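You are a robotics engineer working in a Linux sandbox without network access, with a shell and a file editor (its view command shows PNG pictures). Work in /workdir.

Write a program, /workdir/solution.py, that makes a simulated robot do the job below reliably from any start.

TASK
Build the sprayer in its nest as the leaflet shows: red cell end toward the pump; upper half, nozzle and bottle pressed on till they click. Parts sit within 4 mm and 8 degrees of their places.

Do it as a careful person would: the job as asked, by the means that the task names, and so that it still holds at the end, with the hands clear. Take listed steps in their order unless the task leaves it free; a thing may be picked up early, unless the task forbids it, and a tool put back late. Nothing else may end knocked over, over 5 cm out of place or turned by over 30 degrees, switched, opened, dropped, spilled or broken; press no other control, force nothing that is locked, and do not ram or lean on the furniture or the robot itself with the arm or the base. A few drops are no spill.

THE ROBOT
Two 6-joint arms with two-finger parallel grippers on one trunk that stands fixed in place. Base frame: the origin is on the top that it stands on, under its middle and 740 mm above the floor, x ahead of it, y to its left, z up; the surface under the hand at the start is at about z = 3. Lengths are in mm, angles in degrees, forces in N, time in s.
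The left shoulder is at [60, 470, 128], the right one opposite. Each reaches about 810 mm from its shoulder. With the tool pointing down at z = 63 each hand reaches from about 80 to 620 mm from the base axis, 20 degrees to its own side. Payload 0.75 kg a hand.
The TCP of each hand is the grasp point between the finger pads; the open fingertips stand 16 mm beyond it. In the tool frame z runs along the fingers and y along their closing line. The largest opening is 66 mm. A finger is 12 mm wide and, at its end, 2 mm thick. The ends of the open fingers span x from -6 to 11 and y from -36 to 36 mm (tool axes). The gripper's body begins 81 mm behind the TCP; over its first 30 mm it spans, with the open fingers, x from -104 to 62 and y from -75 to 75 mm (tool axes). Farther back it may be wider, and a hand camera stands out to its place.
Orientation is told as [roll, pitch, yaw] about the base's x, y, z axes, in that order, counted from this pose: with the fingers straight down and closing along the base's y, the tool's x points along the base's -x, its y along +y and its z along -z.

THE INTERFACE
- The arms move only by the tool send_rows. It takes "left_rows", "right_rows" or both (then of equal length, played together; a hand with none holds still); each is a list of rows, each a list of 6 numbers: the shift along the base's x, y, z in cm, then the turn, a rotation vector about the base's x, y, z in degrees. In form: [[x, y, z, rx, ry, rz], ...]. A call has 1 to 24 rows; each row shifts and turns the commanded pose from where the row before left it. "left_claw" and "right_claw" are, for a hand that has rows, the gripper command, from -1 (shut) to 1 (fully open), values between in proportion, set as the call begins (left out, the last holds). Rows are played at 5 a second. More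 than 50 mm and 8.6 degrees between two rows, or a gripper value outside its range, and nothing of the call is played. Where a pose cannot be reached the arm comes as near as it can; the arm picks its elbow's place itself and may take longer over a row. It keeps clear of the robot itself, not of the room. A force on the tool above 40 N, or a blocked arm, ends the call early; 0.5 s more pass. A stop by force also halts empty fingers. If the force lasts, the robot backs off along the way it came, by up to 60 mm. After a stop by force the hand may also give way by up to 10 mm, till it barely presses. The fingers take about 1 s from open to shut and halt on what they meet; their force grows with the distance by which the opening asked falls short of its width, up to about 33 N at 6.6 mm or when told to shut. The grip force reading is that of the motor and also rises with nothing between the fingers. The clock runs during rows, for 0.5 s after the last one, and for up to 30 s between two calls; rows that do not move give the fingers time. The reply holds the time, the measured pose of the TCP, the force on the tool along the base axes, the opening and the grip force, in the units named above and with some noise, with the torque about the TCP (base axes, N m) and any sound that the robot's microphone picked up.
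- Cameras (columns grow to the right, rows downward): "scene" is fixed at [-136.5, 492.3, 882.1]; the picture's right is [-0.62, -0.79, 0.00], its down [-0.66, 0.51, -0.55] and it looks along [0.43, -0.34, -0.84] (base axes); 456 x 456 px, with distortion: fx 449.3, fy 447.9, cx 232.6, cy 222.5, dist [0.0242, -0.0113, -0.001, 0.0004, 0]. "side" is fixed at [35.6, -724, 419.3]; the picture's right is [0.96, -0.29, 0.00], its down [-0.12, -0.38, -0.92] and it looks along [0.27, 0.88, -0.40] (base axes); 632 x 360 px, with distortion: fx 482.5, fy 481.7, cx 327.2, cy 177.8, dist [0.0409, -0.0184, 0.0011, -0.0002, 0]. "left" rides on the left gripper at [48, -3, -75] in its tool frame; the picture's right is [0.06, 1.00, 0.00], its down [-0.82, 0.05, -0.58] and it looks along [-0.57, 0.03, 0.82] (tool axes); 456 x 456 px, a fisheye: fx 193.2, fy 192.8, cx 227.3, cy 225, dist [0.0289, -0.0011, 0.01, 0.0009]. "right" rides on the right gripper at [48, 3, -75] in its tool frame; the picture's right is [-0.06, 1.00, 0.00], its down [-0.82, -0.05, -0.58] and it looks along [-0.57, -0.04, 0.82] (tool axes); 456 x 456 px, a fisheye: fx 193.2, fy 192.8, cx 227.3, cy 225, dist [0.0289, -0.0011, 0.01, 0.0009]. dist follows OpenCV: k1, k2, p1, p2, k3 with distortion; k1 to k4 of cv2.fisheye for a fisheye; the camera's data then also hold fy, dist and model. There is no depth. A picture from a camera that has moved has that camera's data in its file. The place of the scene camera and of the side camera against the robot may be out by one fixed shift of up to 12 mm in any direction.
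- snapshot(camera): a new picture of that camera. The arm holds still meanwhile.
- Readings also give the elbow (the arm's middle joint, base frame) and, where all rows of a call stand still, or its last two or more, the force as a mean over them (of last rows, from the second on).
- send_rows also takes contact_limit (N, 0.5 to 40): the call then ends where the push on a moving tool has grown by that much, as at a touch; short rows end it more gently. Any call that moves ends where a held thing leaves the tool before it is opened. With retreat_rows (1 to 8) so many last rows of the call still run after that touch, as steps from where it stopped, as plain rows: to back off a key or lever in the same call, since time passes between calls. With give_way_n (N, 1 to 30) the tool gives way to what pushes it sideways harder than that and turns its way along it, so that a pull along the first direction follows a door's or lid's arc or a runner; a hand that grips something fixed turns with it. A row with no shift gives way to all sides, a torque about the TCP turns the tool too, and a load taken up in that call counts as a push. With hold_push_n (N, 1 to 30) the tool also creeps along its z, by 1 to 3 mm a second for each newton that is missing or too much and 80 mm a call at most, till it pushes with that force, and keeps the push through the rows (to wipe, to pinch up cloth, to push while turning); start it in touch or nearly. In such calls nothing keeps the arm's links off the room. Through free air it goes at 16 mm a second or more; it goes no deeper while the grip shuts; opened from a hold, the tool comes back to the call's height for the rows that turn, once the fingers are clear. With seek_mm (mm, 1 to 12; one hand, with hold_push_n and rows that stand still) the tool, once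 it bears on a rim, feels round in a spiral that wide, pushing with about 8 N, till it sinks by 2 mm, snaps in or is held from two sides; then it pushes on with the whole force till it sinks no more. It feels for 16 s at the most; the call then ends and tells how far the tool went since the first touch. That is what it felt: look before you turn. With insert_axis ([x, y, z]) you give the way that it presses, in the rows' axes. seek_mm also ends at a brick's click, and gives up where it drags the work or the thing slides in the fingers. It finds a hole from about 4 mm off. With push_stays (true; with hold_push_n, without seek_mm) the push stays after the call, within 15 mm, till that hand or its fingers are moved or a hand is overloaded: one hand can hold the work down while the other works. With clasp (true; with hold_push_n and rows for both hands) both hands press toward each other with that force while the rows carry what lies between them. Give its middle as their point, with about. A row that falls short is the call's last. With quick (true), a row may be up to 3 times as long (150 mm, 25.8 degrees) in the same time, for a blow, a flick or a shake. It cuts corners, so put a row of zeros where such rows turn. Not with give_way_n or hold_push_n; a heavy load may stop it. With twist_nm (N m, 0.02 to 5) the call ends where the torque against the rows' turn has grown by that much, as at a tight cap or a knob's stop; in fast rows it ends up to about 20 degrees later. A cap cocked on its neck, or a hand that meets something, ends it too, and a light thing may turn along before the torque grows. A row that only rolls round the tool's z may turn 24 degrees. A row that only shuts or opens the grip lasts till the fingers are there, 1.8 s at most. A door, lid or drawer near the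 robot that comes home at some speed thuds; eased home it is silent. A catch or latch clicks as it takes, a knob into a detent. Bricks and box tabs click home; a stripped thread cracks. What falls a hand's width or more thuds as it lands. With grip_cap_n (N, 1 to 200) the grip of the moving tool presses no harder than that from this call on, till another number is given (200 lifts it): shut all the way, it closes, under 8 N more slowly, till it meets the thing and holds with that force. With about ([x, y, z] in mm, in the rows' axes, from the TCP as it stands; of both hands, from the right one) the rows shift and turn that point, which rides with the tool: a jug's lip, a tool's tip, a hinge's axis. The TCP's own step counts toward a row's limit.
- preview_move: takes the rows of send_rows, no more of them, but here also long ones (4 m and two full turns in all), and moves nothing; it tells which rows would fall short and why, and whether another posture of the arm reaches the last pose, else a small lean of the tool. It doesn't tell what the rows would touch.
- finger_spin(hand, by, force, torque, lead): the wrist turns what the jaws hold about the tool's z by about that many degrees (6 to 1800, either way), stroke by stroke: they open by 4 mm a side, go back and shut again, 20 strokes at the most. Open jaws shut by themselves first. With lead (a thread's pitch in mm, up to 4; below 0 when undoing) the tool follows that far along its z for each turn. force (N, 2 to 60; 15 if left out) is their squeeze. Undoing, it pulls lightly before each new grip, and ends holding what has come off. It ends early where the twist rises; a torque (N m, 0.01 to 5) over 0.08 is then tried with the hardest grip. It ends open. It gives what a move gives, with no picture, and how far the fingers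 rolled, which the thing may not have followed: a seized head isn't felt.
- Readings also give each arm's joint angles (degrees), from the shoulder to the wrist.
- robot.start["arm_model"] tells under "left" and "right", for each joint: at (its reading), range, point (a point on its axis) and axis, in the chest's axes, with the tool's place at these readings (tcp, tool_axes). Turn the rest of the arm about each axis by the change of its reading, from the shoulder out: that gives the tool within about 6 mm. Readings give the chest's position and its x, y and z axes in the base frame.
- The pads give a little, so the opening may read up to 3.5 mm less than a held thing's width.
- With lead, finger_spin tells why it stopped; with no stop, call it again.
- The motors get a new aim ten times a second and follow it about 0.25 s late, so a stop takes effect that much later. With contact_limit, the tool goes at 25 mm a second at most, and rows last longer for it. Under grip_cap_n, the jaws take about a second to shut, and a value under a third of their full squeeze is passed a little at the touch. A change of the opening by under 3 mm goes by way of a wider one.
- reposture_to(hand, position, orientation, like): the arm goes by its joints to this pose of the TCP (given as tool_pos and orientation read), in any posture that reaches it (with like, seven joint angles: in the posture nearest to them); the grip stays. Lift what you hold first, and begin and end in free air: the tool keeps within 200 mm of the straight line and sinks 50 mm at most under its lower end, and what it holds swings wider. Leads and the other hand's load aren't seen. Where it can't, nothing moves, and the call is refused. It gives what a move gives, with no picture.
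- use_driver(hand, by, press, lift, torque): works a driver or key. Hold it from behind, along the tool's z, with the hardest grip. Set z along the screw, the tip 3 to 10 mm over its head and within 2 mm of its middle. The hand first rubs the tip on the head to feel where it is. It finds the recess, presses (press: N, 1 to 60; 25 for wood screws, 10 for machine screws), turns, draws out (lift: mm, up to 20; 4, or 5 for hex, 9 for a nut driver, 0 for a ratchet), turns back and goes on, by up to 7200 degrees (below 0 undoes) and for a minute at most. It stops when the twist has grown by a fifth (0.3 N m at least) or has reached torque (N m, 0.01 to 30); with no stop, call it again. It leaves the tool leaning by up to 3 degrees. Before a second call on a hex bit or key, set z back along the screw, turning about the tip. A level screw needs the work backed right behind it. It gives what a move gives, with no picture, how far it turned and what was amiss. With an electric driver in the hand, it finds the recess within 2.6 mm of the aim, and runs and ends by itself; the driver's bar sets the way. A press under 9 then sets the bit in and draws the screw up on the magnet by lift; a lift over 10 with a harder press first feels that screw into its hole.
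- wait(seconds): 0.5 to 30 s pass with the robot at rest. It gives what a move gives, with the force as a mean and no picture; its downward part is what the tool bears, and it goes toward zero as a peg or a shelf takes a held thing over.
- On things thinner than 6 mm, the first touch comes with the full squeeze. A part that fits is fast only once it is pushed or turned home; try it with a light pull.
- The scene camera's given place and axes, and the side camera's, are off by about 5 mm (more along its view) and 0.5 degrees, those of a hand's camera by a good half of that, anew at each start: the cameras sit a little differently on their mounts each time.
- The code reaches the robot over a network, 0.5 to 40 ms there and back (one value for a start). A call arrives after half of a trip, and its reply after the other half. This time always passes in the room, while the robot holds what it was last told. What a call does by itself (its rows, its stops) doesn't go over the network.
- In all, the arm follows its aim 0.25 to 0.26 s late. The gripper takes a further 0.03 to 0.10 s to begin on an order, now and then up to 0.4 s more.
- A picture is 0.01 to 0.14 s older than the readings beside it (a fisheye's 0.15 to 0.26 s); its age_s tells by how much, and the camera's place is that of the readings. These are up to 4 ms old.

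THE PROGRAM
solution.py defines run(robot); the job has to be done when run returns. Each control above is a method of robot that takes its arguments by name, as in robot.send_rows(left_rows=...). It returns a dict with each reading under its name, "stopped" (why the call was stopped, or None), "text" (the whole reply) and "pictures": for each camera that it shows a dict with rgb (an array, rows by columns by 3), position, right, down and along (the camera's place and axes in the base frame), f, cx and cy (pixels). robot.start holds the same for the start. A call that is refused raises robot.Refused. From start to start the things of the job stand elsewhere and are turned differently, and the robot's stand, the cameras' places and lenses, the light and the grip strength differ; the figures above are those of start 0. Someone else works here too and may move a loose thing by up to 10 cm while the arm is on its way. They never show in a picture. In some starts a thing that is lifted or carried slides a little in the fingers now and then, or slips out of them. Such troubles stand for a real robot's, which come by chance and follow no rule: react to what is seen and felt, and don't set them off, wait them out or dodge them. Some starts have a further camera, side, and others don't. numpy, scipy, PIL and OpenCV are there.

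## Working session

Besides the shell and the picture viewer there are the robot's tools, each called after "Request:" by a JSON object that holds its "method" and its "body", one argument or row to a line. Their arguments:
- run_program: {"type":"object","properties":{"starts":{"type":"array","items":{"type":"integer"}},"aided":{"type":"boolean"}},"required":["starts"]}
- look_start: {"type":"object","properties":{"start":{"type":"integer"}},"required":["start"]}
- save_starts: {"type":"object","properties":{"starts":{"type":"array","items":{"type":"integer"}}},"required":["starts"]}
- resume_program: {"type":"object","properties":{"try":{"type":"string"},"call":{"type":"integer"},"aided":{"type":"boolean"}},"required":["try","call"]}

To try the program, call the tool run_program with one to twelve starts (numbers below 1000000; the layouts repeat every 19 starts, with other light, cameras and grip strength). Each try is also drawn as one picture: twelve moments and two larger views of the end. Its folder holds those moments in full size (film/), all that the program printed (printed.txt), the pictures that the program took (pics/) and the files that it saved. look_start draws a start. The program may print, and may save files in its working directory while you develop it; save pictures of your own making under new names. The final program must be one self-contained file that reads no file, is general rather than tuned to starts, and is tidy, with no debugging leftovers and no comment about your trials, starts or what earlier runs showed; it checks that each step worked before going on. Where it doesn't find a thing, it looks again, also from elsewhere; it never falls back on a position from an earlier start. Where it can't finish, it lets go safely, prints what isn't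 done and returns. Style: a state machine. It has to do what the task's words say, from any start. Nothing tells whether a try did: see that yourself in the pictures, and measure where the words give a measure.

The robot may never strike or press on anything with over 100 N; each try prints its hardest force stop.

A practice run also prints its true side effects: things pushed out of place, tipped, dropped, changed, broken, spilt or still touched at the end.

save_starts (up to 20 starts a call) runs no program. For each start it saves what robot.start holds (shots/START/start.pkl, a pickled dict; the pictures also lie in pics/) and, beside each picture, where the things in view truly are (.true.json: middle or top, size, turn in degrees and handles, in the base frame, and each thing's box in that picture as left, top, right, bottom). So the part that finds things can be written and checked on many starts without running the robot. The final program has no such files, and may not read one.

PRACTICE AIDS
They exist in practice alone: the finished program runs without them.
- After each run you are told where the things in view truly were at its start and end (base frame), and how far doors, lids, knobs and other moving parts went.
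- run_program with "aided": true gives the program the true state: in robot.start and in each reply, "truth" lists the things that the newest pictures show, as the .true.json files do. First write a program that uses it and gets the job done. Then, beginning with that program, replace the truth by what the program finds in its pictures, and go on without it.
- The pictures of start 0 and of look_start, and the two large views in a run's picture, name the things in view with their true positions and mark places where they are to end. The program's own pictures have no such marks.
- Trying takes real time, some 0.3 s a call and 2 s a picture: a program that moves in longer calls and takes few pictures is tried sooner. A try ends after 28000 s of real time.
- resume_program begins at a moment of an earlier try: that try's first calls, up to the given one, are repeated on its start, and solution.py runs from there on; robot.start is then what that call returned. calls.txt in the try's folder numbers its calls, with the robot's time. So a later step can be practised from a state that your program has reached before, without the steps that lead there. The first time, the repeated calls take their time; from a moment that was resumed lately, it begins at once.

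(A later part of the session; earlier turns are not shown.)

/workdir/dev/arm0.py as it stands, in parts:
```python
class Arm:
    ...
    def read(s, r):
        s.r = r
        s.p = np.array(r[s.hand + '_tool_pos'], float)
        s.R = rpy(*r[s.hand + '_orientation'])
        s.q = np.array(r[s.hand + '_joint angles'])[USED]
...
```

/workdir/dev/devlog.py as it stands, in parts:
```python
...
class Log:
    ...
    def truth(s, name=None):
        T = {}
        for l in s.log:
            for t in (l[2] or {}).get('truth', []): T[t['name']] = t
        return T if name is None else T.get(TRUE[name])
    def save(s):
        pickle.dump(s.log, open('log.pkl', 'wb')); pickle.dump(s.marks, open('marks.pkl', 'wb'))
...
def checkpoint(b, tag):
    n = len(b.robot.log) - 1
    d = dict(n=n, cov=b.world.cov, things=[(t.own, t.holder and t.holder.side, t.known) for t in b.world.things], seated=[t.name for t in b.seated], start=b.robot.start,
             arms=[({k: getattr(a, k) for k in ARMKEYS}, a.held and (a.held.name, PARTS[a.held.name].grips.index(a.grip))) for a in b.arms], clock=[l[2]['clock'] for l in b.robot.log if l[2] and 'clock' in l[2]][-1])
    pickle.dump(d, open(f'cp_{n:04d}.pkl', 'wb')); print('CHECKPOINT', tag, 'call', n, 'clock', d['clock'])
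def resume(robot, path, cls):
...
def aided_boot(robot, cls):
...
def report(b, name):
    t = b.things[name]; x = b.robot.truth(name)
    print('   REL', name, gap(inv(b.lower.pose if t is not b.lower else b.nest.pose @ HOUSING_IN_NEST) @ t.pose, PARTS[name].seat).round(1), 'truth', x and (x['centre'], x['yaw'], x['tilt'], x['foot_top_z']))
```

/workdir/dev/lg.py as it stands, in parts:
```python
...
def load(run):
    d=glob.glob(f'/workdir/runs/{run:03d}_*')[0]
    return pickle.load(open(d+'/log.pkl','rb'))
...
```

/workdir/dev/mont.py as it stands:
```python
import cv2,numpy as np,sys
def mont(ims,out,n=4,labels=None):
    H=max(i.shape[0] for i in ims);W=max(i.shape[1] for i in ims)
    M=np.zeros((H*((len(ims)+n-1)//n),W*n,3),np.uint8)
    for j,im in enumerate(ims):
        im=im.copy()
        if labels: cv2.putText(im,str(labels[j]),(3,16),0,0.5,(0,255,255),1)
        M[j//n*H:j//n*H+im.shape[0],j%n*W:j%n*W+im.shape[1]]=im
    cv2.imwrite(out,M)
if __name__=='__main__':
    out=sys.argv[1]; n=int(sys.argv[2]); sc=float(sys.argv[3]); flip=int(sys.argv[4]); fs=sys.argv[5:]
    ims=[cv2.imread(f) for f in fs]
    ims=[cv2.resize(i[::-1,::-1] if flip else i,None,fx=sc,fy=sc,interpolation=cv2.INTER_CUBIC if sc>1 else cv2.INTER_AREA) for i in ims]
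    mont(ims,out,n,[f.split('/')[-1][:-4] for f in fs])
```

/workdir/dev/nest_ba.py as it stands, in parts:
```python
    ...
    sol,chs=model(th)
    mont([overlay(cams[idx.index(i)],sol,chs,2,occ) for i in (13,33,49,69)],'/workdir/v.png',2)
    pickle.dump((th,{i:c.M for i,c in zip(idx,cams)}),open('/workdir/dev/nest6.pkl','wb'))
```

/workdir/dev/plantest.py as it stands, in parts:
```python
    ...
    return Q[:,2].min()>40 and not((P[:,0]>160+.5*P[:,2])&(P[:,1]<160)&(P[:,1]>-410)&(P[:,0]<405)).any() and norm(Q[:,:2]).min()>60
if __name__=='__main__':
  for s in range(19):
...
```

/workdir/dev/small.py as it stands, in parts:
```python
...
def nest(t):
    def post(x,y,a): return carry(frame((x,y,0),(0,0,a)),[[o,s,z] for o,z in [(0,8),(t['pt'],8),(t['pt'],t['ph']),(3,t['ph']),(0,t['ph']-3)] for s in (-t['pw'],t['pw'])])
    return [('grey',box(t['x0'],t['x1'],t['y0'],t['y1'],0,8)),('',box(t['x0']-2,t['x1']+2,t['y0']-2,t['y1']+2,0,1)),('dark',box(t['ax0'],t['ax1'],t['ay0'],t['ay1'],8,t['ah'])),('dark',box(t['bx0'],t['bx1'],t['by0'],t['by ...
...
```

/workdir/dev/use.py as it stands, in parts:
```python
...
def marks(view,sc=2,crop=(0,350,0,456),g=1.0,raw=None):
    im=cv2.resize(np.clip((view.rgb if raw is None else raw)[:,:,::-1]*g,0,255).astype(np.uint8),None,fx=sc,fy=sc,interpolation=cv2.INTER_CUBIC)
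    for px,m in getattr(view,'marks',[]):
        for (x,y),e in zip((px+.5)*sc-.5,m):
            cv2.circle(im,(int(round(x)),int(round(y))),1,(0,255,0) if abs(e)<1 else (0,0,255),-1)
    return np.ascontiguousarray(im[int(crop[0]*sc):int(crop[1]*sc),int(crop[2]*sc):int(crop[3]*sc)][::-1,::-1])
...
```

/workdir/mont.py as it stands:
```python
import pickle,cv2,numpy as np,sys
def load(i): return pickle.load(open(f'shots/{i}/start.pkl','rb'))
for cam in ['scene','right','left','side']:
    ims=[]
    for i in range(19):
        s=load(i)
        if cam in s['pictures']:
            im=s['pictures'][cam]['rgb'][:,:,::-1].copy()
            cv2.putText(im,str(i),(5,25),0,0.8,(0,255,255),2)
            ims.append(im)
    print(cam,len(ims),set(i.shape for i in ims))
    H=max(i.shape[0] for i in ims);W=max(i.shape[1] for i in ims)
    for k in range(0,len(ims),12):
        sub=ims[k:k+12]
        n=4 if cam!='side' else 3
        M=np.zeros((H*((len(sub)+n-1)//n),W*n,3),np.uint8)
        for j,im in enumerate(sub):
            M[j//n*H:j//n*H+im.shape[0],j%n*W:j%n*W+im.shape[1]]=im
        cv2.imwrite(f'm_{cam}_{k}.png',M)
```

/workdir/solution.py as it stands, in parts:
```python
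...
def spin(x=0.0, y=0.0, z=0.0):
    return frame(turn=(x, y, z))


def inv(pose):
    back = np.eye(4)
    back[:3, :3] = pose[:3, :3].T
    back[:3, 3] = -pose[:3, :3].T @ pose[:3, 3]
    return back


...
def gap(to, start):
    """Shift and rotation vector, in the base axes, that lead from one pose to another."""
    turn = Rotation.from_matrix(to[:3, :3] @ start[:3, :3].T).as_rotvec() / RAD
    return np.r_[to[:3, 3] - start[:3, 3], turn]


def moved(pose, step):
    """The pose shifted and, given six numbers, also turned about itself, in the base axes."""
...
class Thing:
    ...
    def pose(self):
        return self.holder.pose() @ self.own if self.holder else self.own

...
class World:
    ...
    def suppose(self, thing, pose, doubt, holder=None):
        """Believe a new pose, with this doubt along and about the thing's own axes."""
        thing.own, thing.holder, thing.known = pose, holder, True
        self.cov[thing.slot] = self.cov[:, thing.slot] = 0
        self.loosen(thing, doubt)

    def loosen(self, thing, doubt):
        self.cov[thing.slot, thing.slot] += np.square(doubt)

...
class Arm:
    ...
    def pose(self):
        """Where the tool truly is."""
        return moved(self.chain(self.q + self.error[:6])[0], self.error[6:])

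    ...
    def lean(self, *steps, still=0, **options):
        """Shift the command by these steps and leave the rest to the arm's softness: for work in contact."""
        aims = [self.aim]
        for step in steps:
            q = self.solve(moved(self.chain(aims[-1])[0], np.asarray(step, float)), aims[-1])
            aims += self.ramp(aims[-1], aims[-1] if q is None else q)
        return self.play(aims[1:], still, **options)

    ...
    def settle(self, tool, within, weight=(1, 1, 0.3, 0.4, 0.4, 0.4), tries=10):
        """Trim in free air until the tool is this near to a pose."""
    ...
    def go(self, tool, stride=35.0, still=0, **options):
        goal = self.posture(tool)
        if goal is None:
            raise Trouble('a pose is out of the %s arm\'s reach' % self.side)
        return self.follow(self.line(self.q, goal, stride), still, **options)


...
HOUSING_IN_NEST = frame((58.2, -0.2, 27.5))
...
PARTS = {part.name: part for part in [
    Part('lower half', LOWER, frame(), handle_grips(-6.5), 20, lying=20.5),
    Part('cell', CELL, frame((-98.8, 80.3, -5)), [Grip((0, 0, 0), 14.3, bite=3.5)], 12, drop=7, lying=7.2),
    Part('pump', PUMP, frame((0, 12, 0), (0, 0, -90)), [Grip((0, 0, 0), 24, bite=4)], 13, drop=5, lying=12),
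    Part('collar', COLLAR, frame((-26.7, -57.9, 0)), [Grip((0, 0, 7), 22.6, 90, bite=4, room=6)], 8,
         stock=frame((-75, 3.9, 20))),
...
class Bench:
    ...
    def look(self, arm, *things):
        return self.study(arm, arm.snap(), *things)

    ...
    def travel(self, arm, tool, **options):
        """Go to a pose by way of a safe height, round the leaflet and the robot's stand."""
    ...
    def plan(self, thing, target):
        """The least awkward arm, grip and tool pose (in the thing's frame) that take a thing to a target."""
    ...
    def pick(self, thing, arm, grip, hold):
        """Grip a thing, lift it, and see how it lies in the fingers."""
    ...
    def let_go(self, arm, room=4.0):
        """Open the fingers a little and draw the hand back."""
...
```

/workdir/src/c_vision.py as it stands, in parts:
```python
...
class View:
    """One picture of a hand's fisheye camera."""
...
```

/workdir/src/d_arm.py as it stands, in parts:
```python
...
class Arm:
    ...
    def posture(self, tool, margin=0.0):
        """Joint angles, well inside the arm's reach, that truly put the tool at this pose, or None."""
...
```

```bash
cd /workdir; cat dev/use.py; ls runs/013_start1 runs/013_start1/pics | head -60; cat shots/1/*scene*.true.json 2>/dev/null | head -50; ls shots/1 pics | head -40
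```

```text
import sys,pickle,glob,os
sys.path.insert(0,'/workdir/dev')
for f in sorted(glob.glob('/workdir/src/[a-h]_*.py')): exec(compile(open(f).read(),f,'exec'))
from mont import mont
np.set_printoptions(precision=2,suppress=True,linewidth=180)
class Fake:
    def __init__(s,start): s.start=start
def marks(view,sc=2,crop=(0,350,0,456),g=1.0,raw=None):
    im=cv2.resize(np.clip((view.rgb if raw is None else raw)[:,:,::-1]*g,0,255).astype(np.uint8),None,fx=sc,fy=sc,interpolation=cv2.INTER_CUBIC)
    for px,m in getattr(view,'marks',[]):
        for (x,y),e in zip((px+.5)*sc-.5,m):
            cv2.circle(im,(int(round(x)),int(round(y))),1,(0,255,0) if abs(e)<1 else (0,0,255),-1)
    return np.ascontiguousarray(im[int(crop[0]*sc):int(crop[1]*sc),int(crop[2]*sc):int(crop[3]*sc)][::-1,::-1])
def session(*runs):
    out=[]
    for run in runs:
        d=glob.glob(f'/workdir/runs/{run:03d}_*')[0]; L=pickle.load(open(d+'/log.pkl','rb'))
        for tag,side,i,pose,mount,op in pickle.load(open(d+'/shots.pkl','rb')):
            p=L[i][2]['pictures'][side]; v=View(p); v.raw=p['rgb']; v.pose=pose; v.prior=pose.copy(); v.tag=tag; v.id=f'{run}.{i}'; v.mount=mount; v.opening=op; out.append(v)
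    return out
def crop(v,centre,half,size=300,g=1.0,up=(0,0,1),fn=None):
    """perspective crop looking at centre, half = mm"""
    eye=v.pose[:3,3]; d=unit(np.asarray(centre,float)-eye); up=np.array(up,float)
    if abs(d@up)>0.95: up=np.array([1.,0,0])
    r=unit(np.cross(d,up)); u=np.cross(r,d); s=(np.arange(size)+.5)/size*2*half-half
    P=np.asarray(centre,float)+s[None,:,None]*r-s[:,None,None]*u
    im=cv2.remap(v.raw,v.pixels(P).astype(np.float32),None,cv2.INTER_CUBIC); im=np.ascontiguousarray(np.clip(im[:,:,::-1]*g,0,255).astype(np.uint8))
    if fn is not None:
        Q=fn(v)-eye; Q=Q/(Q@d)[:,None]*norm(centre-eye)
        for x,y in np.c_[Q@r+half,half-Q@u]*size/2/half-.5:
            if 0<=x<size-1 and 0<=y<size-1: im[int(round(y)),int(round(x))]=(0,0,255)
    return im
def ortho(v,F,x0,x1,y0,y1,res,g=1.0):
    xs=x1-(np.arange(int((x1-x0)*res))+.5)/res; ys=y1-(np.arange(int((y1-y0)*res))+.5)/res
    X,Y=np.meshgrid(xs,ys,indexing='ij'); P=carry(F,np.stack([X,Y,0*X],-1))
    return np.clip(cv2.remap(v.raw,v.pixels(P).astype(np.float32),None,cv2.INTER_CUBIC)*g,0,255).astype(np.uint8)
from vis0 import grid
runs/013_start1:
calls.txt
cp_0014.pkl
cp_0041.pkl
film
film.png
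log.pkl
marks.pkl
pics
printed.txt
solution.py

runs/013_start1/pics:
000_left.json
000_left.png
000_right.json
000_right.png
000_scene.json
000_scene.png
000_side.json
000_side.png
004_left.json
004_left.png
006_left.json
006_left.png
017_left.json
017_left.png
019_left.json
019_left.png
021_left.json
021_left.png
032_left.json
032_left.png
042_left.json
042_left.png
048_left.json
048_left.png
pics:

shots/1:
pics
start.pkl
```

View /workdir/start0/pics/000_scene.png

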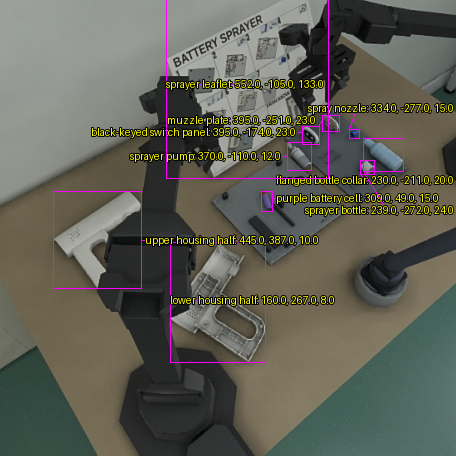

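```bash
cd /workdir; cat > exp5.py <<'EOF'
def place(b, name):
    w = b.world; t = b.things[name]; part = PARTS[name]
    goal = lambda up=0: moved((b.nest.pose @ HOUSING_IN_NEST if t is b.lower else b.lower.pose @ part.seat), (0, 0, up))
    arm, grip, hold = b.plan(t, goal()); print('==', name, arm.side, grip.point, hold[:3, :3].round(1).tolist())
    b.pick(t, arm, grip, hold); checkpoint(b, 'picked ' + name)
    if name in ('cell', 'pump', 'collar'):
        own = t.own; want = inv(hold); d = gap(inv(own) @ want, np.eye(4)); t.own = own @ spin(x=d[3])
    tool = lambda up: goal(up) @ inv(t.own)
    b.travel(arm, tool(45)); w.loosen(t, (.5,) * 6); b.look(arm, t)
    arm.go(tool(part.free), 15, still=2); b.look(arm, t); arm.settle(tool(part.free), 0.7); report(b, name)
    for up in np.linspace(part.free, part.drop, max(2, int((part.free - part.drop) / 4) + 2))[1:]:
        arm.go(tool(up), 5, still=1, learn=0.3); print(up, gap(tool(up), arm.pose()), arm.force)
    b.look(arm, t); report(b, name)
    if not part.drop:
        for i in range(3):
            arm.lean((0, 0, -2), still=2); print('press', gap(tool(0), arm.pose()), arm.force, arm.aim - arm.q - arm.sag)
        arm.go(arm.pose(), learn=0, still=1)
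    b.let_go(arm)
    if part.drop: w.suppose(t, goal(), (2, 2, 2, 2, 2, 2))
    b.look(arm, t); report(b, name); b.seated.append(t); checkpoint(b, name); print(arm.sounds)

def run(robot):
    robot = Log(robot)
    try:
        b = aided_boot(robot, Bench)
        for name in ['lower half', 'cell', 'pump', 'collar', 'muzzle plate', 'switch panel']:
            place(b, name)
    finally:
        robot.save()
EOF
cat > mk.sh <<'EOF'
#!/bin/sh
cd /workdir; cat src/[a-h]_*.py dev/devlog.py $1 > solution.py; python -m py_compile solution.py
EOF
chmod +x mk.sh; ./mk.sh exp5.py; python - <<'EOF'
import pickle
T=pickle.load(open('/workdir/dev/truth.pkl','rb'))
for s in T if isinstance(T,dict) else range(len(T)):
    t=T[s]
    print(s, {k:(tuple(round(x) for x in v['centre']), v['yaw'], v.get('tilt')) for k,v in t.items() if k in ('purple battery cell','sprayer pump')})
EOF
```

```text
0 {'sprayer pump': ((370, -110, 12), -8.0, 90), 'purple battery cell': ((309, 49, 15), -113.0, 0)}
1 {'sprayer pump': ((96, -175, 12), 114.0, 0), 'purple battery cell': ((303, -473, 7), -128.0, 0)}
2 {'sprayer pump': ((124, -123, 12), 116.0, 0), 'purple battery cell': ((299, 99, 15), 109.0, 0)}
3 {'sprayer pump': ((154, -172, 18), 110.0, 0), 'purple battery cell': ((276, -406, 7), -86.0, 0)}
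4 {'sprayer pump': ((136, -8, 20), 155.0, 0), 'purple battery cell': ((240, -54, 15), 10.0, 0)}
5 {'sprayer pump': ((370, -22, 20), 140.0, 0), 'purple battery cell': ((227, -377, 7), 74.0, 0)}
6 {'sprayer pump': ((142, -83, 12), -90.0, 0), 'purple battery cell': ((267, -75, 15), -67.0, 0)}
7 {'sprayer pump': ((311, 57, 12), 91.0, 0), 'purple battery cell': ((255, 95, 15), 41.0, 0)}
8 {'sprayer pump': ((243, -83, 20), -33.0, 0), 'purple battery cell': ((214, 17, 15), 146.0, 0)}
9 {'sprayer pump': ((149, -106, 15), 28.0, 55), 'purple battery cell': ((120, 7, 15), 76.0, 0)}
10 {'sprayer pump': ((345, -429, 12), 30.0, 0), 'purple battery cell': ((337, -168, 12), -40.0, 13)}
11 {'sprayer pump': ((360, -369, 12), 90.0, 0), 'purple battery cell': ((286, -7, 15), 163.0, 0)}
12 {'sprayer pump': ((99, -108, 12), -34.0, 0), 'purple battery cell': ((293, -87, 15), 179.0, 0)}
13 {'sprayer pump': ((119, -49, 20), -68.0, 0), 'purple battery cell': ((172, 33, 15), 86.0, 0)}
14 {'sprayer pump': ((267, -96, 20), -116.0, 0), 'purple battery cell': ((181, -362, 7), -112.0, 0)}
15 {'sprayer pump': ((200, -77, 20), 127.0, 0), 'purple battery cell': ((267, -357, 7), -45.0, 0)}
16 {'sprayer pump': ((269, -192, 18), 89.0, 0), 'purple battery cell': ((344, -112, 11), -134.0, 11)}
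17 {'sprayer pump': ((357, 67, 20), 143.0, 0), 'purple battery cell': ((440, -129, 13), -79.0, 0)}
18 {'sprayer pump': ((424, -482, 12), -145.0, 0), 'purple battery cell': ((218, -239, 13), 59.0, 16)}
```

Request:
{"method": "run_program", "body": {
  "starts": [1],
  "aided": true
}}

```text
start 1: the program crashed; ended at 211 s after 172 calls; force stops 0; side effects: sg panel is still touched; picture: runs/014_start1/film.png
truly, at the start (base frame, mm): lower housing half middle [142.0, 186.0, 8.0], turned -64.0 degrees; sprayer pump middle [96.0, -175.0, 12.0], turned 114.0 degrees; purple battery cell middle [303.0, -473.0, 7.0], turned -128.0 degrees; flanged bottle collar middle [230.0, -261.0, 20.0], turned -90.0 degrees; black-keyed switch panel middle [395.0, -224.0, 23.0], turned 0.0 degrees; muzzle plate middle [395.0, -301.0, 23.0], turned 0.0 degrees; upper housing half middle [470.0, 399.0, 10.0], turned 76.0 degrees; spray nozzle middle [334.0, -327.0, 15.0], turned 0.0 degrees; sprayer bottle middle [239.0, -322.0, 24.0], turned -90.0 degrees; sprayer leaflet middle [560.0, -90.0, 133.0], turned -92.0 degrees
truly, at the end (base frame, mm): lower housing half middle [285.0, -20.0, 18.0], turned -90.0 degrees; sprayer pump middle [344.0, -22.0, 28.0], turned -89.0 degrees; purple battery cell middle [246.0, 60.0, 23.0], turned -90.0 degrees; flanged bottle collar middle [317.0, -77.0, 28.0], turned -90.0 degrees; black-keyed switch panel middle [396.0, -224.0, 52.0], turned 0.0 degrees; muzzle plate middle [344.0, -118.0, 28.0], turned 0.0 degrees; upper housing half middle [470.0, 399.0, 10.0], turned 76.0 degrees; spray nozzle middle [334.0, -327.0, 15.0], turned 0.0 degrees; sprayer bottle middle [239.0, -322.0, 24.0], turned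 -90.0 degrees; sprayer leaflet middle [560.0, -90.0, 133.0], turned -92.0 degrees
 muzzle plate 0.85/33
   in hand [-0.3 -0.3 -1.4 -0.2 -0.2  0.3] [0.38 0.2  0.95 0.48 1.82 0.65] 4.6
CHECKPOINT picked muzzle plate call 141 clock 173.0
   look 143 r nest 0.95/42 tray 1.00/9 lower half 0.75/79 muzzle plate 0.97/33
   look 145 r nest 0.89/37 lower half 0.65/49 muzzle plate 1.00/33
   settle 2 [-0.2  0.8  0.  -0.3  0.2  0.1]
   REL muzzle plate [ 0.3 -0.6  9.   0.3 -0.2 -0.1] truth ([345.0, -120.0, 36.0], 0.0, 90, [19.0, 53.0])
6.0 [-0.29 -0.53  0.94 -0.13 -0.05  0.09] [-3.5 -5.3  0.4]
3.0 [-0.99 -0.1   1.47  0.18  0.25  0.2 ] [-2.7 -2.1 -0.2]
0.0 [-0.59 -0.21 -1.13  0.08  0.05  0.1 ] [-0.4  0.8  1.5]
   look 151 r nest 0.83/35 lower half 0.70/50 muzzle plate 1.00/22
   REL muzzle plate [ 0.4  0.5  0.8 -0.1 -0.1 -0.3] truth ([345.0, -119.0, 28.0], 0.0, 90, [11.0, 45.0])
press [-0.34 -1.13 -0.28 -0.04  0.1   0.38] [-1.1 -1.1  9. ] [-0.15  0.71  0.74  0.08 -0.65 -0.29]
press [-0.14 -1.23  0.02 -0.14  0.2   0.38] [-0.4  0.5 12.9] [-0.19  0.94  0.71  0.1  -0.71 -0.33]
press [-0.14 -1.23  0.02 -0.24  0.31  0.39] [-1.  -1.3 13.8] [-0.19  1.19  0.71  0.12 -0.82 -0.34]
   look 159 r nest 0.99/68 tray 1.00/11 lower half 0.67/93 muzzle plate 1.00/36
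   REL muzzle plate [ 0.2  1.   0.2  0.3 -0.4 -0.6] truth ([344.0, -118.0, 28.0], 0.0, 90, [11.0, 45.0])
CHECKPOINT muzzle plate call 159 clock 192.7
[]
== switch panel right (0, 0, 11) [[0.9, -0.0, 0.3], [-0.0, -1.0, -0.0], [0.3, 0.0, -0.9]]
   look 162 r tray 1.00/49 lower half 0.92/26 switch panel 1.00/55
   look 164 r tray 1.00/50 switch panel 1.00/55
   settle 3 [ 0.5  0.5  0.4  0.8 -0.5 -0.1]
   settle 0 [ 0.1 -1.   0.2  0.3 -0.1  0.1]
   gripped switch panel 5.0 [-0.5  0.3 -0.6  0.3  0.1 -0.1] 23.1
   look 172 r tray 1.00/47 switch panel 1.00/28
   in hand [-0.4  0.  -1.2 -0.1 -0.1  0.1] [0.28 0.19 0.95 0.57 1.95 0.53] 5.0
CHECKPOINT picked switch panel call 172 clock 211.3
Traceback (most recent call last):
  File "solution.py", line 892, in run
    place(b, name)
    ~~~~~^^^^^^^^^
  File "solution.py", line 874, in place
    b.travel(arm, tool(45)); w.loosen(t, (.5,) * 6); b.look(arm, t)
    ~~~~~~~~^^^^^^^^^^^^^^^
  File "solution.py", line 715, in travel
    raise Trouble('a pose is out of the %s arm\'s reach' % arm.side)
<run_path>.Trouble: a pose is out of the right arm's reach
```

```bash
cd /workdir; cat runs/014_start1/printed.txt | cut -c1-170 | head -120
```

```text
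True
   look 0 l nest 1.00/132 tray 0.86/43
True
   look 0 r nest 1.00/117 tray 1.00/77
== lower half left (-66, 74.29599999999999, -6.5) [[-1.0, 0.1, 0.0], [0.1, 1.0, 0.0], [0.0, 0.0, -1.0]]
   look 3 l lower half 0.84/158
   look 5 l lower half 0.84/177
   settle 3 [ 0.5 -1.2 -0.   0.2  0.6 -0.1]
   settle 2 [-0.1 -0.1  0.5  0.2  0.2  0.2]
   gripped lower half 34.9 [ 0.3  0.1 -0.4 -0.3  0.1 -0.1] 23.4
   look 15 l nest 0.83/12 lower half 0.74/145
   in hand [ 0.8  0.1 -0.5 -0.5 -0.  -0.2] [0.42 0.21 0.4  0.32 0.19 0.12] 34.9
CHECKPOINT picked lower half call 15 clock 20.7
   look 17 l nest 0.98/54 lower half 0.63/145
   look 19 l nest 0.93/41 lower half 0.72/145
   settle 3 [ 0.6  0.1  1.8  0.9 -0.6  0.1]
   REL lower half [-0.8 -0.2 18.7 -0.9  0.6 -0.1] truth ([284.0, -20.0, 36.0], -90.0, 1, [23.0, 49.0])
16.666666666666668 [-0.72 -2.06  2.58 -0.47  0.05  0.15] [-3.8  7.6 -0.7]
13.333333333333332 [-0.9   0.65 -0.13  0.13  0.22 -0.27] [ 0.2 -1.3  2.5]
10.0 [ 0.47  0.54 -0.19  0.41  0.02  0.03] [ 0.3 -2.1  3. ]
6.666666666666666 [-0.25  0.97 -0.02  0.21  0.03  0.14] [-1.7  2.2  1.9]
3.333333333333332 [-0.37  0.39  0.54  0.1   0.13  0.14] [ 0.9 -0.8  2.4]
0.0 [-0.28 -0.01 -1.2   0.2   0.13  0.14] [ 1.8 -3.  10.1]
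   look 29 l nest 0.83/36 lower half 0.68/147
   REL lower half [-0.2 -0.   1.1 -0.2 -0.2 -0.1] truth ([285.0, -20.0, 18.0], -90.0, 0, [8.0, 28.0])
press [-0.06 -0.14 -1.07  0.2   0.27  0.11] [ 0.6 -0.6 12.2] [ 0.12  1.12  0.37  0.27 -0.32  0.18]
press [-0.07 -0.05 -1.08  0.3   0.27  0.11] [-0.2  1.  12.4] [ 0.14  1.33  0.43  0.22 -0.5   0.22]
press [-0.06  0.46 -1.1   0.41  0.36  0.11] [-0.2  1.3 14.6] [ 0.1   1.51  0.54  0.26 -0.65  0.15]
   look 37 l nest 0.99/80 lower half 0.73/179
   REL lower half [ 0.5 -0.8  2.1 -0.5 -0.3 -0. ] truth ([285.0, -21.0, 18.0], -90.0, 0, [8.0, 28.0])
CHECKPOINT lower half call 37 clock 43.7
[]
== cell right (0, 0, 0) [[-1.0, 0.0, 0.0], [0.0, 1.0, 0.0], [0.0, 0.0, -1.0]]
   look 40 r cell 0.90/62
   look 42 r cell 0.90/61
   settle 1 [ 0.4  0.3 -3.   0.   1.1  0.2]
   settle 4 [-1.1 -0.7 -2.6 -0.   0.9 -0.2]
   gripped cell 13.1 [ 0.8 -1.4  2.8  0.7  0.6  0.2] 23.1
   look 53 r tray 1.00/8 cell 0.97/38
   in hand [ 1.2 -0.2  2.2  0.7  0.2 -0.9] [0.33 0.13 0.67 1.99 1.53 0.45] 13.1
CHECKPOINT picked cell call 53 clock 64.1
   look 55 r nest 1.00/74 tray 0.00/9 lower half 0.82/91 cell 0.85/39
   look 57 r nest 0.85/67 lower half 0.76/96 cell 0.00/8
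   settle 9 [ 0.  -0.1 -0.5 -0.8 -0.2  0. ]
   REL cell [-0.   0.2 12.5  0.8  0.2 -0. ] truth ([246.0, 61.0, 35.0], -91.0, 9, [24.0, 46.0])
9.5 [-0.57  0.69  0.48  0.11 -0.04  0.02] [-3.1 -9.1 -1.1]
7.0 [-0.49  1.18  2.78  0.11 -0.04  0.03] [1.2 4.2 3.7]
   look 69 r nest 0.86/69 lower half 0.78/104 cell 0.00/8
   REL cell [ 0.5 -0.8  4.  -0.3  0.  -0.1] truth ([246.0, 59.0, 27.0], -91.0, 9, [16.0, 37.0])
   look 73 r nest 0.97/97 tray 0.10/10 lower half 0.38/150
   REL cell [-0. -0.  0.  0. -0. -0.] truth ([246.0, 61.0, 23.0], -90.0, 0, [16.0, 30.0])
CHECKPOINT cell call 73 clock 88.0
[]
== pump right (0, 0, 0) [[1.0, -0.0, 0.0], [-0.0, -1.0, 0.0], [0.0, 0.0, -1.0]]
   look 75 r nest 1.00/18 pump 0.69/68
   look 77 r pump 0.73/67
   settle 4 [-0.3 -0.7 -2.8  0.1  0.1  0.1]
   settle 0 [-0.4 -0.7  0.  -0.4  0.2  0.1]
   gripped pump 22.8 [-0.2 -0.6 -0.5  0.2 -0.1 -0.1] 23.2
   look 86 r pump 0.68/50
   in hand [-0.5  0.4 -1.2  0.2  0.2  0.2] [0.26 0.16 0.62 1.94 1.52 0.4 ] 22.8
CHECKPOINT picked pump call 86 clock 105.1
   look 89 r nest 0.75/61 lower half 0.84/116 pump 0.67/51
   look 91 r nest 0.76/49 lower half 0.83/104 pump 0.73/51
   settle 2 [ 0.4 -0.   1.1 -0.2 -0.9 -0.2]
   REL pump [-0.5  0.1 11.9  0.2  0.9  0.2] truth ([344.0, -22.0, 40.0], -89.0, 1, [28.0, 53.0])
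10.333333333333334 [-1.72  0.75  0.77 -0.11 -0.14  0.33] [ 7.2 11.3 -1.4]
7.666666666666667 [-0.44  1.42  0.71  0.09 -0.04 -0.06] [1.7 2.7 1. ]
5.0 [-1.44 -0.08 -1.95 -0.01  0.06 -0.06] [-5.6 -8.8  0.4]
   look 97 r nest 0.76/49 lower half 0.86/102 pump 0.61/49
   REL pump [ 1.1 -0.6  7.  -0.1  0.4 -0.1] truth ([346.0, -22.0, 35.0], -90.0, 2, [23.0, 48.0])
   look 101 r nest 0.88/84 lower half 0.84/136 pump 0.57/70
   REL pump [-0.3 -0.2  2.1 -0.1 -0.1  0.7] truth ([344.0, -22.0, 28.0], -89.0, 0, [16.0, 40.0])
CHECKPOINT pump call 101 clock 124.5
[]
== collar right (0, 0, 7) [[-0.0, -1.0, 0.0], [-1.0, 0.0, 0.0], [0.0, 0.0, -1.0]]
   look 103 r nest 0.90/21 tray 0.99/68 lower half 0.85/52 collar 0.99/128
   look 105 r nest 0.45/22 tray 1.00/58 lower half 0.80/15 collar 0.99/145
   settle 0 [-0.6 -0.  -2.4 -0.3 -0.2 -0.5]
   settle 3 [ 1.1  0.2  0.4  0.2 -0.6  0.4]
   gripped collar 21.5 [-0.1 -1.2 -0.4  0.5 -0.2 -0.1] 23.2
   look 113 r tray 0.98/64 lower half 0.85/40 collar 0.90/87
   in hand [-0.3 -0.3 -0.6  0.5 -0.1  0.2] [0.22 0.22 0.47 1.97 1.26 0.85] 21.5
CHECKPOINT picked collar call 113 clock 139.3
   look 115 r nest 0.95/86 lower half 0.49/65 collar 0.76/89
   look 117 r nest 0.99/81 lower half 0.49/65 collar 0.84/90
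   settle 3 [ 0.4  0.4  0.6  0.1 -0.2 -0. ]
   REL collar [-0.4 -0.4  7.4 -0.1  0.2  0. ] truth ([317.0, -79.0, 35.0], -89.0, 88, [20.0, 49.0])
5.333333333333334 [-0.05 -0.46 -0.17  0.1   0.02 -0.04] [-1.4 -2.   1.3]
2.666666666666667 [-0.87 -1.55 -0.33 -0.4   0.22 -0.23] [0.  2.  1.9]
0.0 [-0.67 -1.34 -2.2  -0.5   0.22  0.17] [0.7 0.5 5.4]
   look 124 r nest 0.99/81 lower half 0.83/66 collar 0.87/87
   REL collar [ 1.   1.   2.1  0.5 -0.3 -0.2] truth ([318.0, -77.0, 29.0], -89.0, 89, [15.0, 43.0])
press [-0.87 -0.93 -0.8  -0.49  0.46  0.32] [ 1.   1.5 12.4] [-0.13  1.06  0.38 -0.24 -0.09 -0.01]
press [-0.87 -0.93 -0.8  -0.49  0.46  0.32] [-1.4 -1.1 12.4] [-0.13  1.21  0.53 -0.24 -0.4  -0.01]
press [-0.97 -0.93 -0.8  -0.49  0.46  0.32] [-2.  -2.3 15.9] [-0.12  1.35  0.69 -0.24 -0.71  0.01]
   look 132 r nest 0.93/107 lower half 0.81/105 collar 0.94/130
   REL collar [ 0.3  0.5 -0.4  0.6 -1.  -0.4] truth ([318.0, -78.0, 28.0], -90.0, 90, [14.0, 41.0])
CHECKPOINT collar call 132 clock 159.7
[]
== muzzle plate right (0, 0, 11) [[-1.0, 0.0, 0.0], [0.0, 1.0, 0.0], [0.0, 0.0, -1.0]]
   look 134 r nest 1.00/8 tray 1.00/50 lower half 0.56/9 muzzle plate 1.00/59
   look 136 r tray 1.00/43 muzzle plate 1.00/59
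   settle 0 [-0.3 -0.9 -1.3  0.1  0.4 -0.4]
   settle 0 [-0.1 -0.3  0.3 -0.3  0.2 -0.1]
   gripped muzzle plate 4.6 [-0.9  0.2 -1.6  0.1 -0.1  0.2] 22.6
   look 141 r nest 1.00/8 tray 1.00/40 muzzle plate 0.85/33
   in hand [-0.3 -0.3 -1.4 -0.2 -0.2  0.3] [0.38 0.2  0.95 0.48 1.82 0.65] 4.6
CHECKPOINT picked muzzle plate call 141 clock 173.0
   look 143 r nest 0.95/42 tray 1.00/9 lower half 0.75/79 muzzle plate 0.97/33
   look 145 r nest 0.89/37 lower half 0.65/49 muzzle plate 1.00/33
   settle 2 [-0.2  0.8  0.  -0.3  0.2  0.1]
   REL muzzle plate [ 0.3 -0.6  9.   0.3 -0.2 -0.1] truth ([345.0, -120.0, 36.0], 0.0, 90, [19.0, 53.0])
6.0 [-0.29 -0.53  0.94 -0.13 -0.05  0.09] [-3.5 -5.3  0.4]
3.0 [-0.99 -0.1   1.47  0.18  0.25  0.2 ] [-2.7 -2.1 -0.2]
0.0 [-0.59 -0.21 -1.13  0.08  0.05  0.1 ] [-0.4  0.8  1.5]
   look 151 r nest 0.83/35 lower half 0.70/50 muzzle plate 1.00/22
   REL muzzle plate [ 0.4  0.5  0.8 -0.1 -0.1 -0.3] truth ([345.0, -119.0, 28.0], 0.0, 90, [11.0, 45.0])
press [-0.34 -1.13 -0.28 -0.04  0.1   0.38] [-1.1 -1.1  9. ] [-0.15  0.71  0.74  0.08 -0.65 -0.29]
press [-0.14 -1.23  0.02 -0.14  0.2   0.38] [-0.4  0.5 12.9] [-0.19  0.94  0.71  0.1  -0.71 -0.33]
```

```bash
cd /workdir; cat > dev/show.py <<'EOF'
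import sys
exec(open('/workdir/dev/use.py').read())
def load(run):
    d=glob.glob(f'/workdir/runs/{run}*')[0]
    return pickle.load(open(d+'/log.pkl','rb')), pickle.load(open(d+'/marks.pkl','rb'))
def pic(L,M,i,sc=1.5,crop=(60,345,70,390),m=True,g=1.0):
    p=list(L[i][2]['pictures'].values())[0]; v=View(p)
    if i in M and m: v.marks=M[i][0]
    im=marks(v,sc,crop,g,raw=p['rgb'].astype(float)); cv2.putText(im,str(i),(3,14),0,.5,(0,255,255),1); return im
if __name__=='__main__':
    L,M=load(sys.argv[1]); ids=[int(a) for a in sys.argv[2].split(',')]
    kw=dict(a.split('=') for a in sys.argv[3:]); kw={k:eval(v) for k,v in kw.items()}; n=kw.pop('n',3)
    ims=[pic(L,M,i,**kw) for i in ids]
    while len(ims)%n and len(ims)>n: ims.append(0*ims[0])
    cv2.imwrite('/workdir/v.png',np.vstack([np.hstack(ims[i:i+n]) for i in range(0,len(ims),n)]))
EOF
python dev/show.py 014 53,57,73,101,132,159 sc=1.4
```

```text
(no output)
```

View /workdir/v.png

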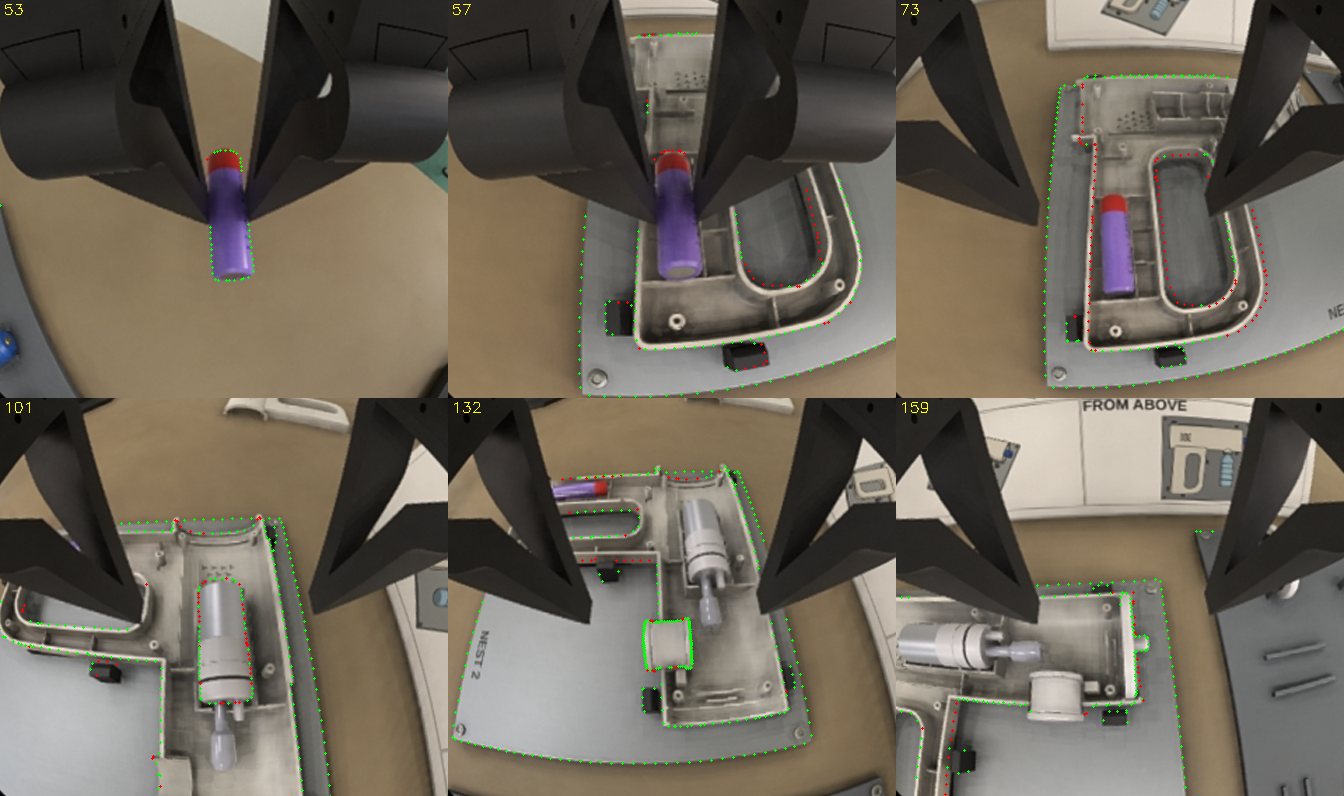

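```bash
cd /workdir; tail -3 runs/014_start1/calls.txt | cut -c1-200; cat > exp6.py <<'EOF'
def bring(b, name, arm):
    w = b.world; t = b.things[name]; part = PARTS[name]
    goal = lambda up=0: moved(b.lower.pose @ part.seat, (0, 0, up))
    tool = lambda up: goal(up) @ inv(t.own)
    h = next(h for h in (45, 35, 25, 15) if arm.posture(tool(h)) is not None); print('h', h)
    b.travel(arm, tool(h)); w.loosen(t, (.5,) * 6); w.loosen(b.lower, (.5, .5, .1, .1, .1, .3)); b.look(arm, t)
    arm.go(tool(part.free), 15, still=2); b.look(arm, t); arm.settle(tool(part.free), 0.7); report(b, name)
    for up in np.linspace(part.free, part.drop, max(2, int((part.free - part.drop) / 4) + 2))[1:]:
        arm.go(tool(up), 5, still=1, learn=0.3); print(up, gap(tool(up), arm.pose()), arm.force)
    b.look(arm, t); report(b, name)
    for i in range(3):
        arm.lean((0, 0, -2), still=2); print('press', gap(tool(0), arm.pose()), arm.force, arm.aim - arm.q - arm.sag)
    print(arm.reply['text'])
    arm.go(arm.pose(), learn=0, still=1)
    b.let_go(arm)
    b.look(arm, t); report(b, name); b.seated.append(t); checkpoint(b, name); print(arm.sounds)

def run(robot):
    robot = Log(robot)
    try:
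        b = resume(robot, '/workdir/runs/014_start1/cp_0172.pkl', Bench)
        bring(b, 'switch panel', b.arms[1])
        name = 'upper half'; t = b.things[name]
        arm, grip, hold = b.plan(t, b.lower.pose); print('==', name, arm.side, grip.point, hold[:3, :3].round(1).tolist())
        b.pick(t, arm, grip, hold); checkpoint(b, 'picked ' + name)
        bring(b, name, arm)
    finally:
        robot.save()
EOF
./mk.sh exp6.py
```

```text
170 210.0 s send_rows
171 211.3 s send_rows
172 211.3 s snapshot
```

Request:
{"method": "resume_program", "body": {
  "try": "014_start1",
  "call": 172,
  "aided": true
}}

```text
start 1: the program ran to its end; ended at 292 s after 60 calls; force stops 0; side effects: none; picture: runs/015_start1/film.png
truly, at the start (base frame, mm): lower housing half middle [142.0, 186.0, 8.0], turned -64.0 degrees; sprayer pump middle [96.0, -175.0, 12.0], turned 114.0 degrees; purple battery cell middle [303.0, -473.0, 7.0], turned -128.0 degrees; flanged bottle collar middle [230.0, -261.0, 20.0], turned -90.0 degrees; black-keyed switch panel middle [395.0, -224.0, 23.0], turned 0.0 degrees; muzzle plate middle [395.0, -301.0, 23.0], turned 0.0 degrees; upper housing half middle [470.0, 399.0, 10.0], turned 76.0 degrees; spray nozzle middle [334.0, -327.0, 15.0], turned 0.0 degrees; sprayer bottle middle [239.0, -322.0, 24.0], turned -90.0 degrees; sprayer leaflet middle [560.0, -90.0, 133.0], turned -92.0 degrees
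truly, at the end (base frame, mm): lower housing half middle [285.0, -21.0, 18.0], turned -90.0 degrees; sprayer pump middle [344.0, -24.0, 28.0], turned -90.0 degrees; purple battery cell middle [246.0, 59.0, 23.0], turned -90.0 degrees; flanged bottle collar middle [317.0, -79.0, 28.0], turned -90.0 degrees; black-keyed switch panel middle [345.0, 73.0, 28.0], turned 0.0 degrees; muzzle plate middle [345.0, -120.0, 28.0], turned 0.0 degrees; upper housing half middle [285.0, -21.0, 39.0], turned -90.0 degrees; spray nozzle middle [334.0, -327.0, 15.0], turned 0.0 degrees; sprayer bottle middle [239.0, -322.0, 24.0], turned -90.0 degrees; sprayer leaflet middle [560.0, -90.0, 133.0], turned -92.0 degrees
ft (-66, 74.29599999999999, 7) [[1.0, -0.1, 0.0], [-0.1, -1.0, 0.0], [0.0, 0.0, -1.0]]
   look 196 l upper half 0.84/192
   look 198 l upper half 0.87/174
   settle 1 [-0.2  1.3  0.3  0.2  0.6  0.1]
   settle 4 [ 0.1  0.8 -1.3  0.  -0.7  0. ]
   gripped upper half 34.2 [ 0.4  0.7  1.9 -0.2 -0.6 -0. ] 22.8
   look 208 l upper half 0.89/127
   in hand [-0.9 -0.2  1.4 -0.5 -0.8 -0.2] [0.16 0.17 0.31 0.61 0.27 0.14] 34.2
CHECKPOINT picked upper half call 208 clock 259.8
h 45
   look 211 l nest 0.92/25 tray 0.00/9 lower half 0.75/12 upper half 0.68/120
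   look 213 l nest 0.93/30 lower half 0.00/9 upper half 0.78/111
   settle 7 [ 0.3 -1.  -0.1 -1.  -0.2 -0. ]
   REL upper half [-0.3  1.4  6.6  1.   0.2  0. ] truth ([284.0, -19.0, 44.0], -90.0, 1, [31.0, 57.0])
5.333333333333334 [-2.91  2.33 -1.9   0.33  0.15  0.08] [ 3.9 -9.9 -1.2]
2.666666666666667 [-1.11  1.51 -2.47  0.43  0.13 -0.22] [ 4.2 -7.9 -1.1]
0.0 [-0.6   1.1  -1.76  0.54  0.33 -0.02] [1.  0.  4.1]
   look 224 l nest 1.00/41 lower half 0.07/15 upper half 0.76/96
   REL upper half [ 0.9 -1.4  2.9 -0.5 -0.  -0. ] truth ([285.0, -21.0, 40.0], -90.0, 0, [29.0, 51.0])
press [-0.6   1.4  -0.62  0.58  0.31  0.06] [ 0.4 -1.2  7.5] [ 0.14  1.13  0.18 -0.09  0.23 -0.21]
press [-0.61  1.5  -0.43  0.68  0.31  0.06] [-0.4  0.   8.5] [ 0.15  1.31  0.24 -0.15  0.07 -0.17]
press [-0.71  1.6  -0.13  0.68  0.31  0.06] [-1.6  4.2 10.5] [ 0.16  1.43  0.4  -0.15 -0.21 -0.15]
clock: 286.4
left_tool_pos: [281.0, 59.7, 46.9]
left_orientation: [-1.9, 0.7, 178.3]
left_wrist_force: [-1.6, 4.2, 10.5]
left_mean force: [-1.52, 3.34, 10.38]
left_wrist_torque: [-0.2, 0.14, 0.03]
left_opening: 34.2
left_finger_force: 23.1
left_joint angles: [62.4, 28.2, 0.0, 84.8, -1.7, 68.3, -118.7]
left_elbow: [150.5, 299.9, 361.7]
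right_tool_pos: [266.3, -382.2, 173.0]
right_orientation: [0.6, -2.7, -0.8]
right_wrist_force: [0.4, 1.0, -0.1]
right_mean force: [0.33, 0.33, -0.47]
right_wrist_torque: [0.05, -0.02, 0.03]
right_opening: 66.1
right_finger_force: 0.0
right_joint angles: [23.6, -26.5, 0.0, 126.2, -0.6, 77.6, 24.4]
right_elbow: [-13.5, -500.7, 425.3]
left joints allow a turn about the tool's z of: [50.0, -290.0]
chest position: [0.0, 0.1, 127.9]
chest axes: [[1.0, 0.0, 0.0001], [0.0, 1.0, 0.0], [-0.0001, 0.0, 1.0]]
   look 232 l nest 0.94/67 tray 0.09/11 lower half 0.47/55 upper half 0.86/160
   REL upper half [ 0.  -1.2  1.7 -0.6  0.2  0.1] truth ([285.0, -21.0, 39.0], -90.0, 0, [29.0, 49.0])
CHECKPOINT upper half call 232 clock 292.1
[]
```

```bash
cd /workdir; head -32 runs/015_start1/printed.txt | cut -c1-170; python dev/show.py 015 187,193,208,213,224,232 sc=1.4 2>&1 | tail -1; grep -n snapshot runs/015_start1/calls.txt | tail -12
```

```text
h 35
   look 174 r nest 0.98/61 lower half 0.94/52 switch panel 0.71/31
   look 176 r nest 0.96/49 lower half 0.90/59 switch panel 0.90/31
   settle 4 [ 0.  -0.1  0.  -0.1 -0.2 -0.2]
   REL switch panel [-0.1  0.1  9.   0.1  0.2  0.2] truth ([345.0, 74.0, 36.0], 0.0, 90, [19.0, 53.0])
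6.0 [ 0.22  0.85  1.41  0.31 -0.27 -0.18] [0.3 1.2 3.4]
3.0 [ 0.09  0.55  2.53  0.04  0.03 -0.07] [ 6.  15.6  0.7]
0.0 [-0.31 -0.24 -2.06 -0.05  0.13 -0.01] [-1.3 -1.9  2.2]
   look 184 r nest 0.96/51 lower half 0.83/58 switch panel 0.82/28
   REL switch panel [ 0.6 -0.1  2.4  0.   0.2  0. ] truth ([345.0, 74.0, 29.0], 0.0, 90, [12.0, 46.0])
press [ 0.01 -0.47 -0.31 -0.12  0.25 -0.03] [2.4 8.2 8.5] [ 0.03  1.12 -0.71  0.42  0.41 -0.02]
press [ 0.01 -0.47 -0.31 -0.21  0.35 -0.06] [-2.7 -8.7  3. ] [ 0.02  1.35 -0.8   0.48  0.4   0.  ]
press [ 0.01 -0.47 -0.31 -0.21  0.35  0.04] [-3.9 -7.3  5.6] [ 0.01  1.34 -0.4   0.46 -0.    0.04]
clock: 227.4
left_tool_pos: [270.6, 381.6, 183.8]
left_orientation: [0.6, 1.0, 2.1]
left_wrist_force: [-0.7, 0.1, 0.3]
left_mean force: [0.08, -0.1, 0.16]
left_wrist_torque: [0.04, 0.0, -0.01]
left_opening: 65.7
left_finger_force: 0.1
left_joint angles: [22.9, -23.4, 0.0, 121.7, -0.1, 82.8, 25.0]
left_elbow: [3.5, 494.0, 428.8]
right_tool_pos: [337.9, 77.3, 49.1]
right_orientation: [-0.9, 21.5, 179.7]
right_wrist_force: [-3.9, -7.3, 5.6]
right_mean force: [-2.79, -7.19, 5.19]
right_wrist_torque: [0.0, -0.04, 0.04]
right_opening: 5.1
right_finger_force: 23.6
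right_joint angles: [69.4, 56.1, 0.0, 36.1, -20.1, 79.9, -108.4]
right_elbow: [157.8, -203.8, 245.7]
IndexError: list index out of range
172:172 211.3 s snapshot
174:174 215.2 s snapshot
176:176 217.0 s snapshot
184:184 223.8 s snapshot
192:192 234.0 s snapshot
196:196 246.5 s snapshot
198:198 248.0 s snapshot
208:208 259.8 s snapshot
211:211 269.5 s snapshot
213:213 271.9 s snapshot
224:224 282.4 s snapshot
232:232 292.1 s snapshot
```

```bash
cd /workdir; python dev/show.py 015 184,192,208,213,224,232 sc=1.4 2>&1 | tail -1
```

```text
(no output)
```

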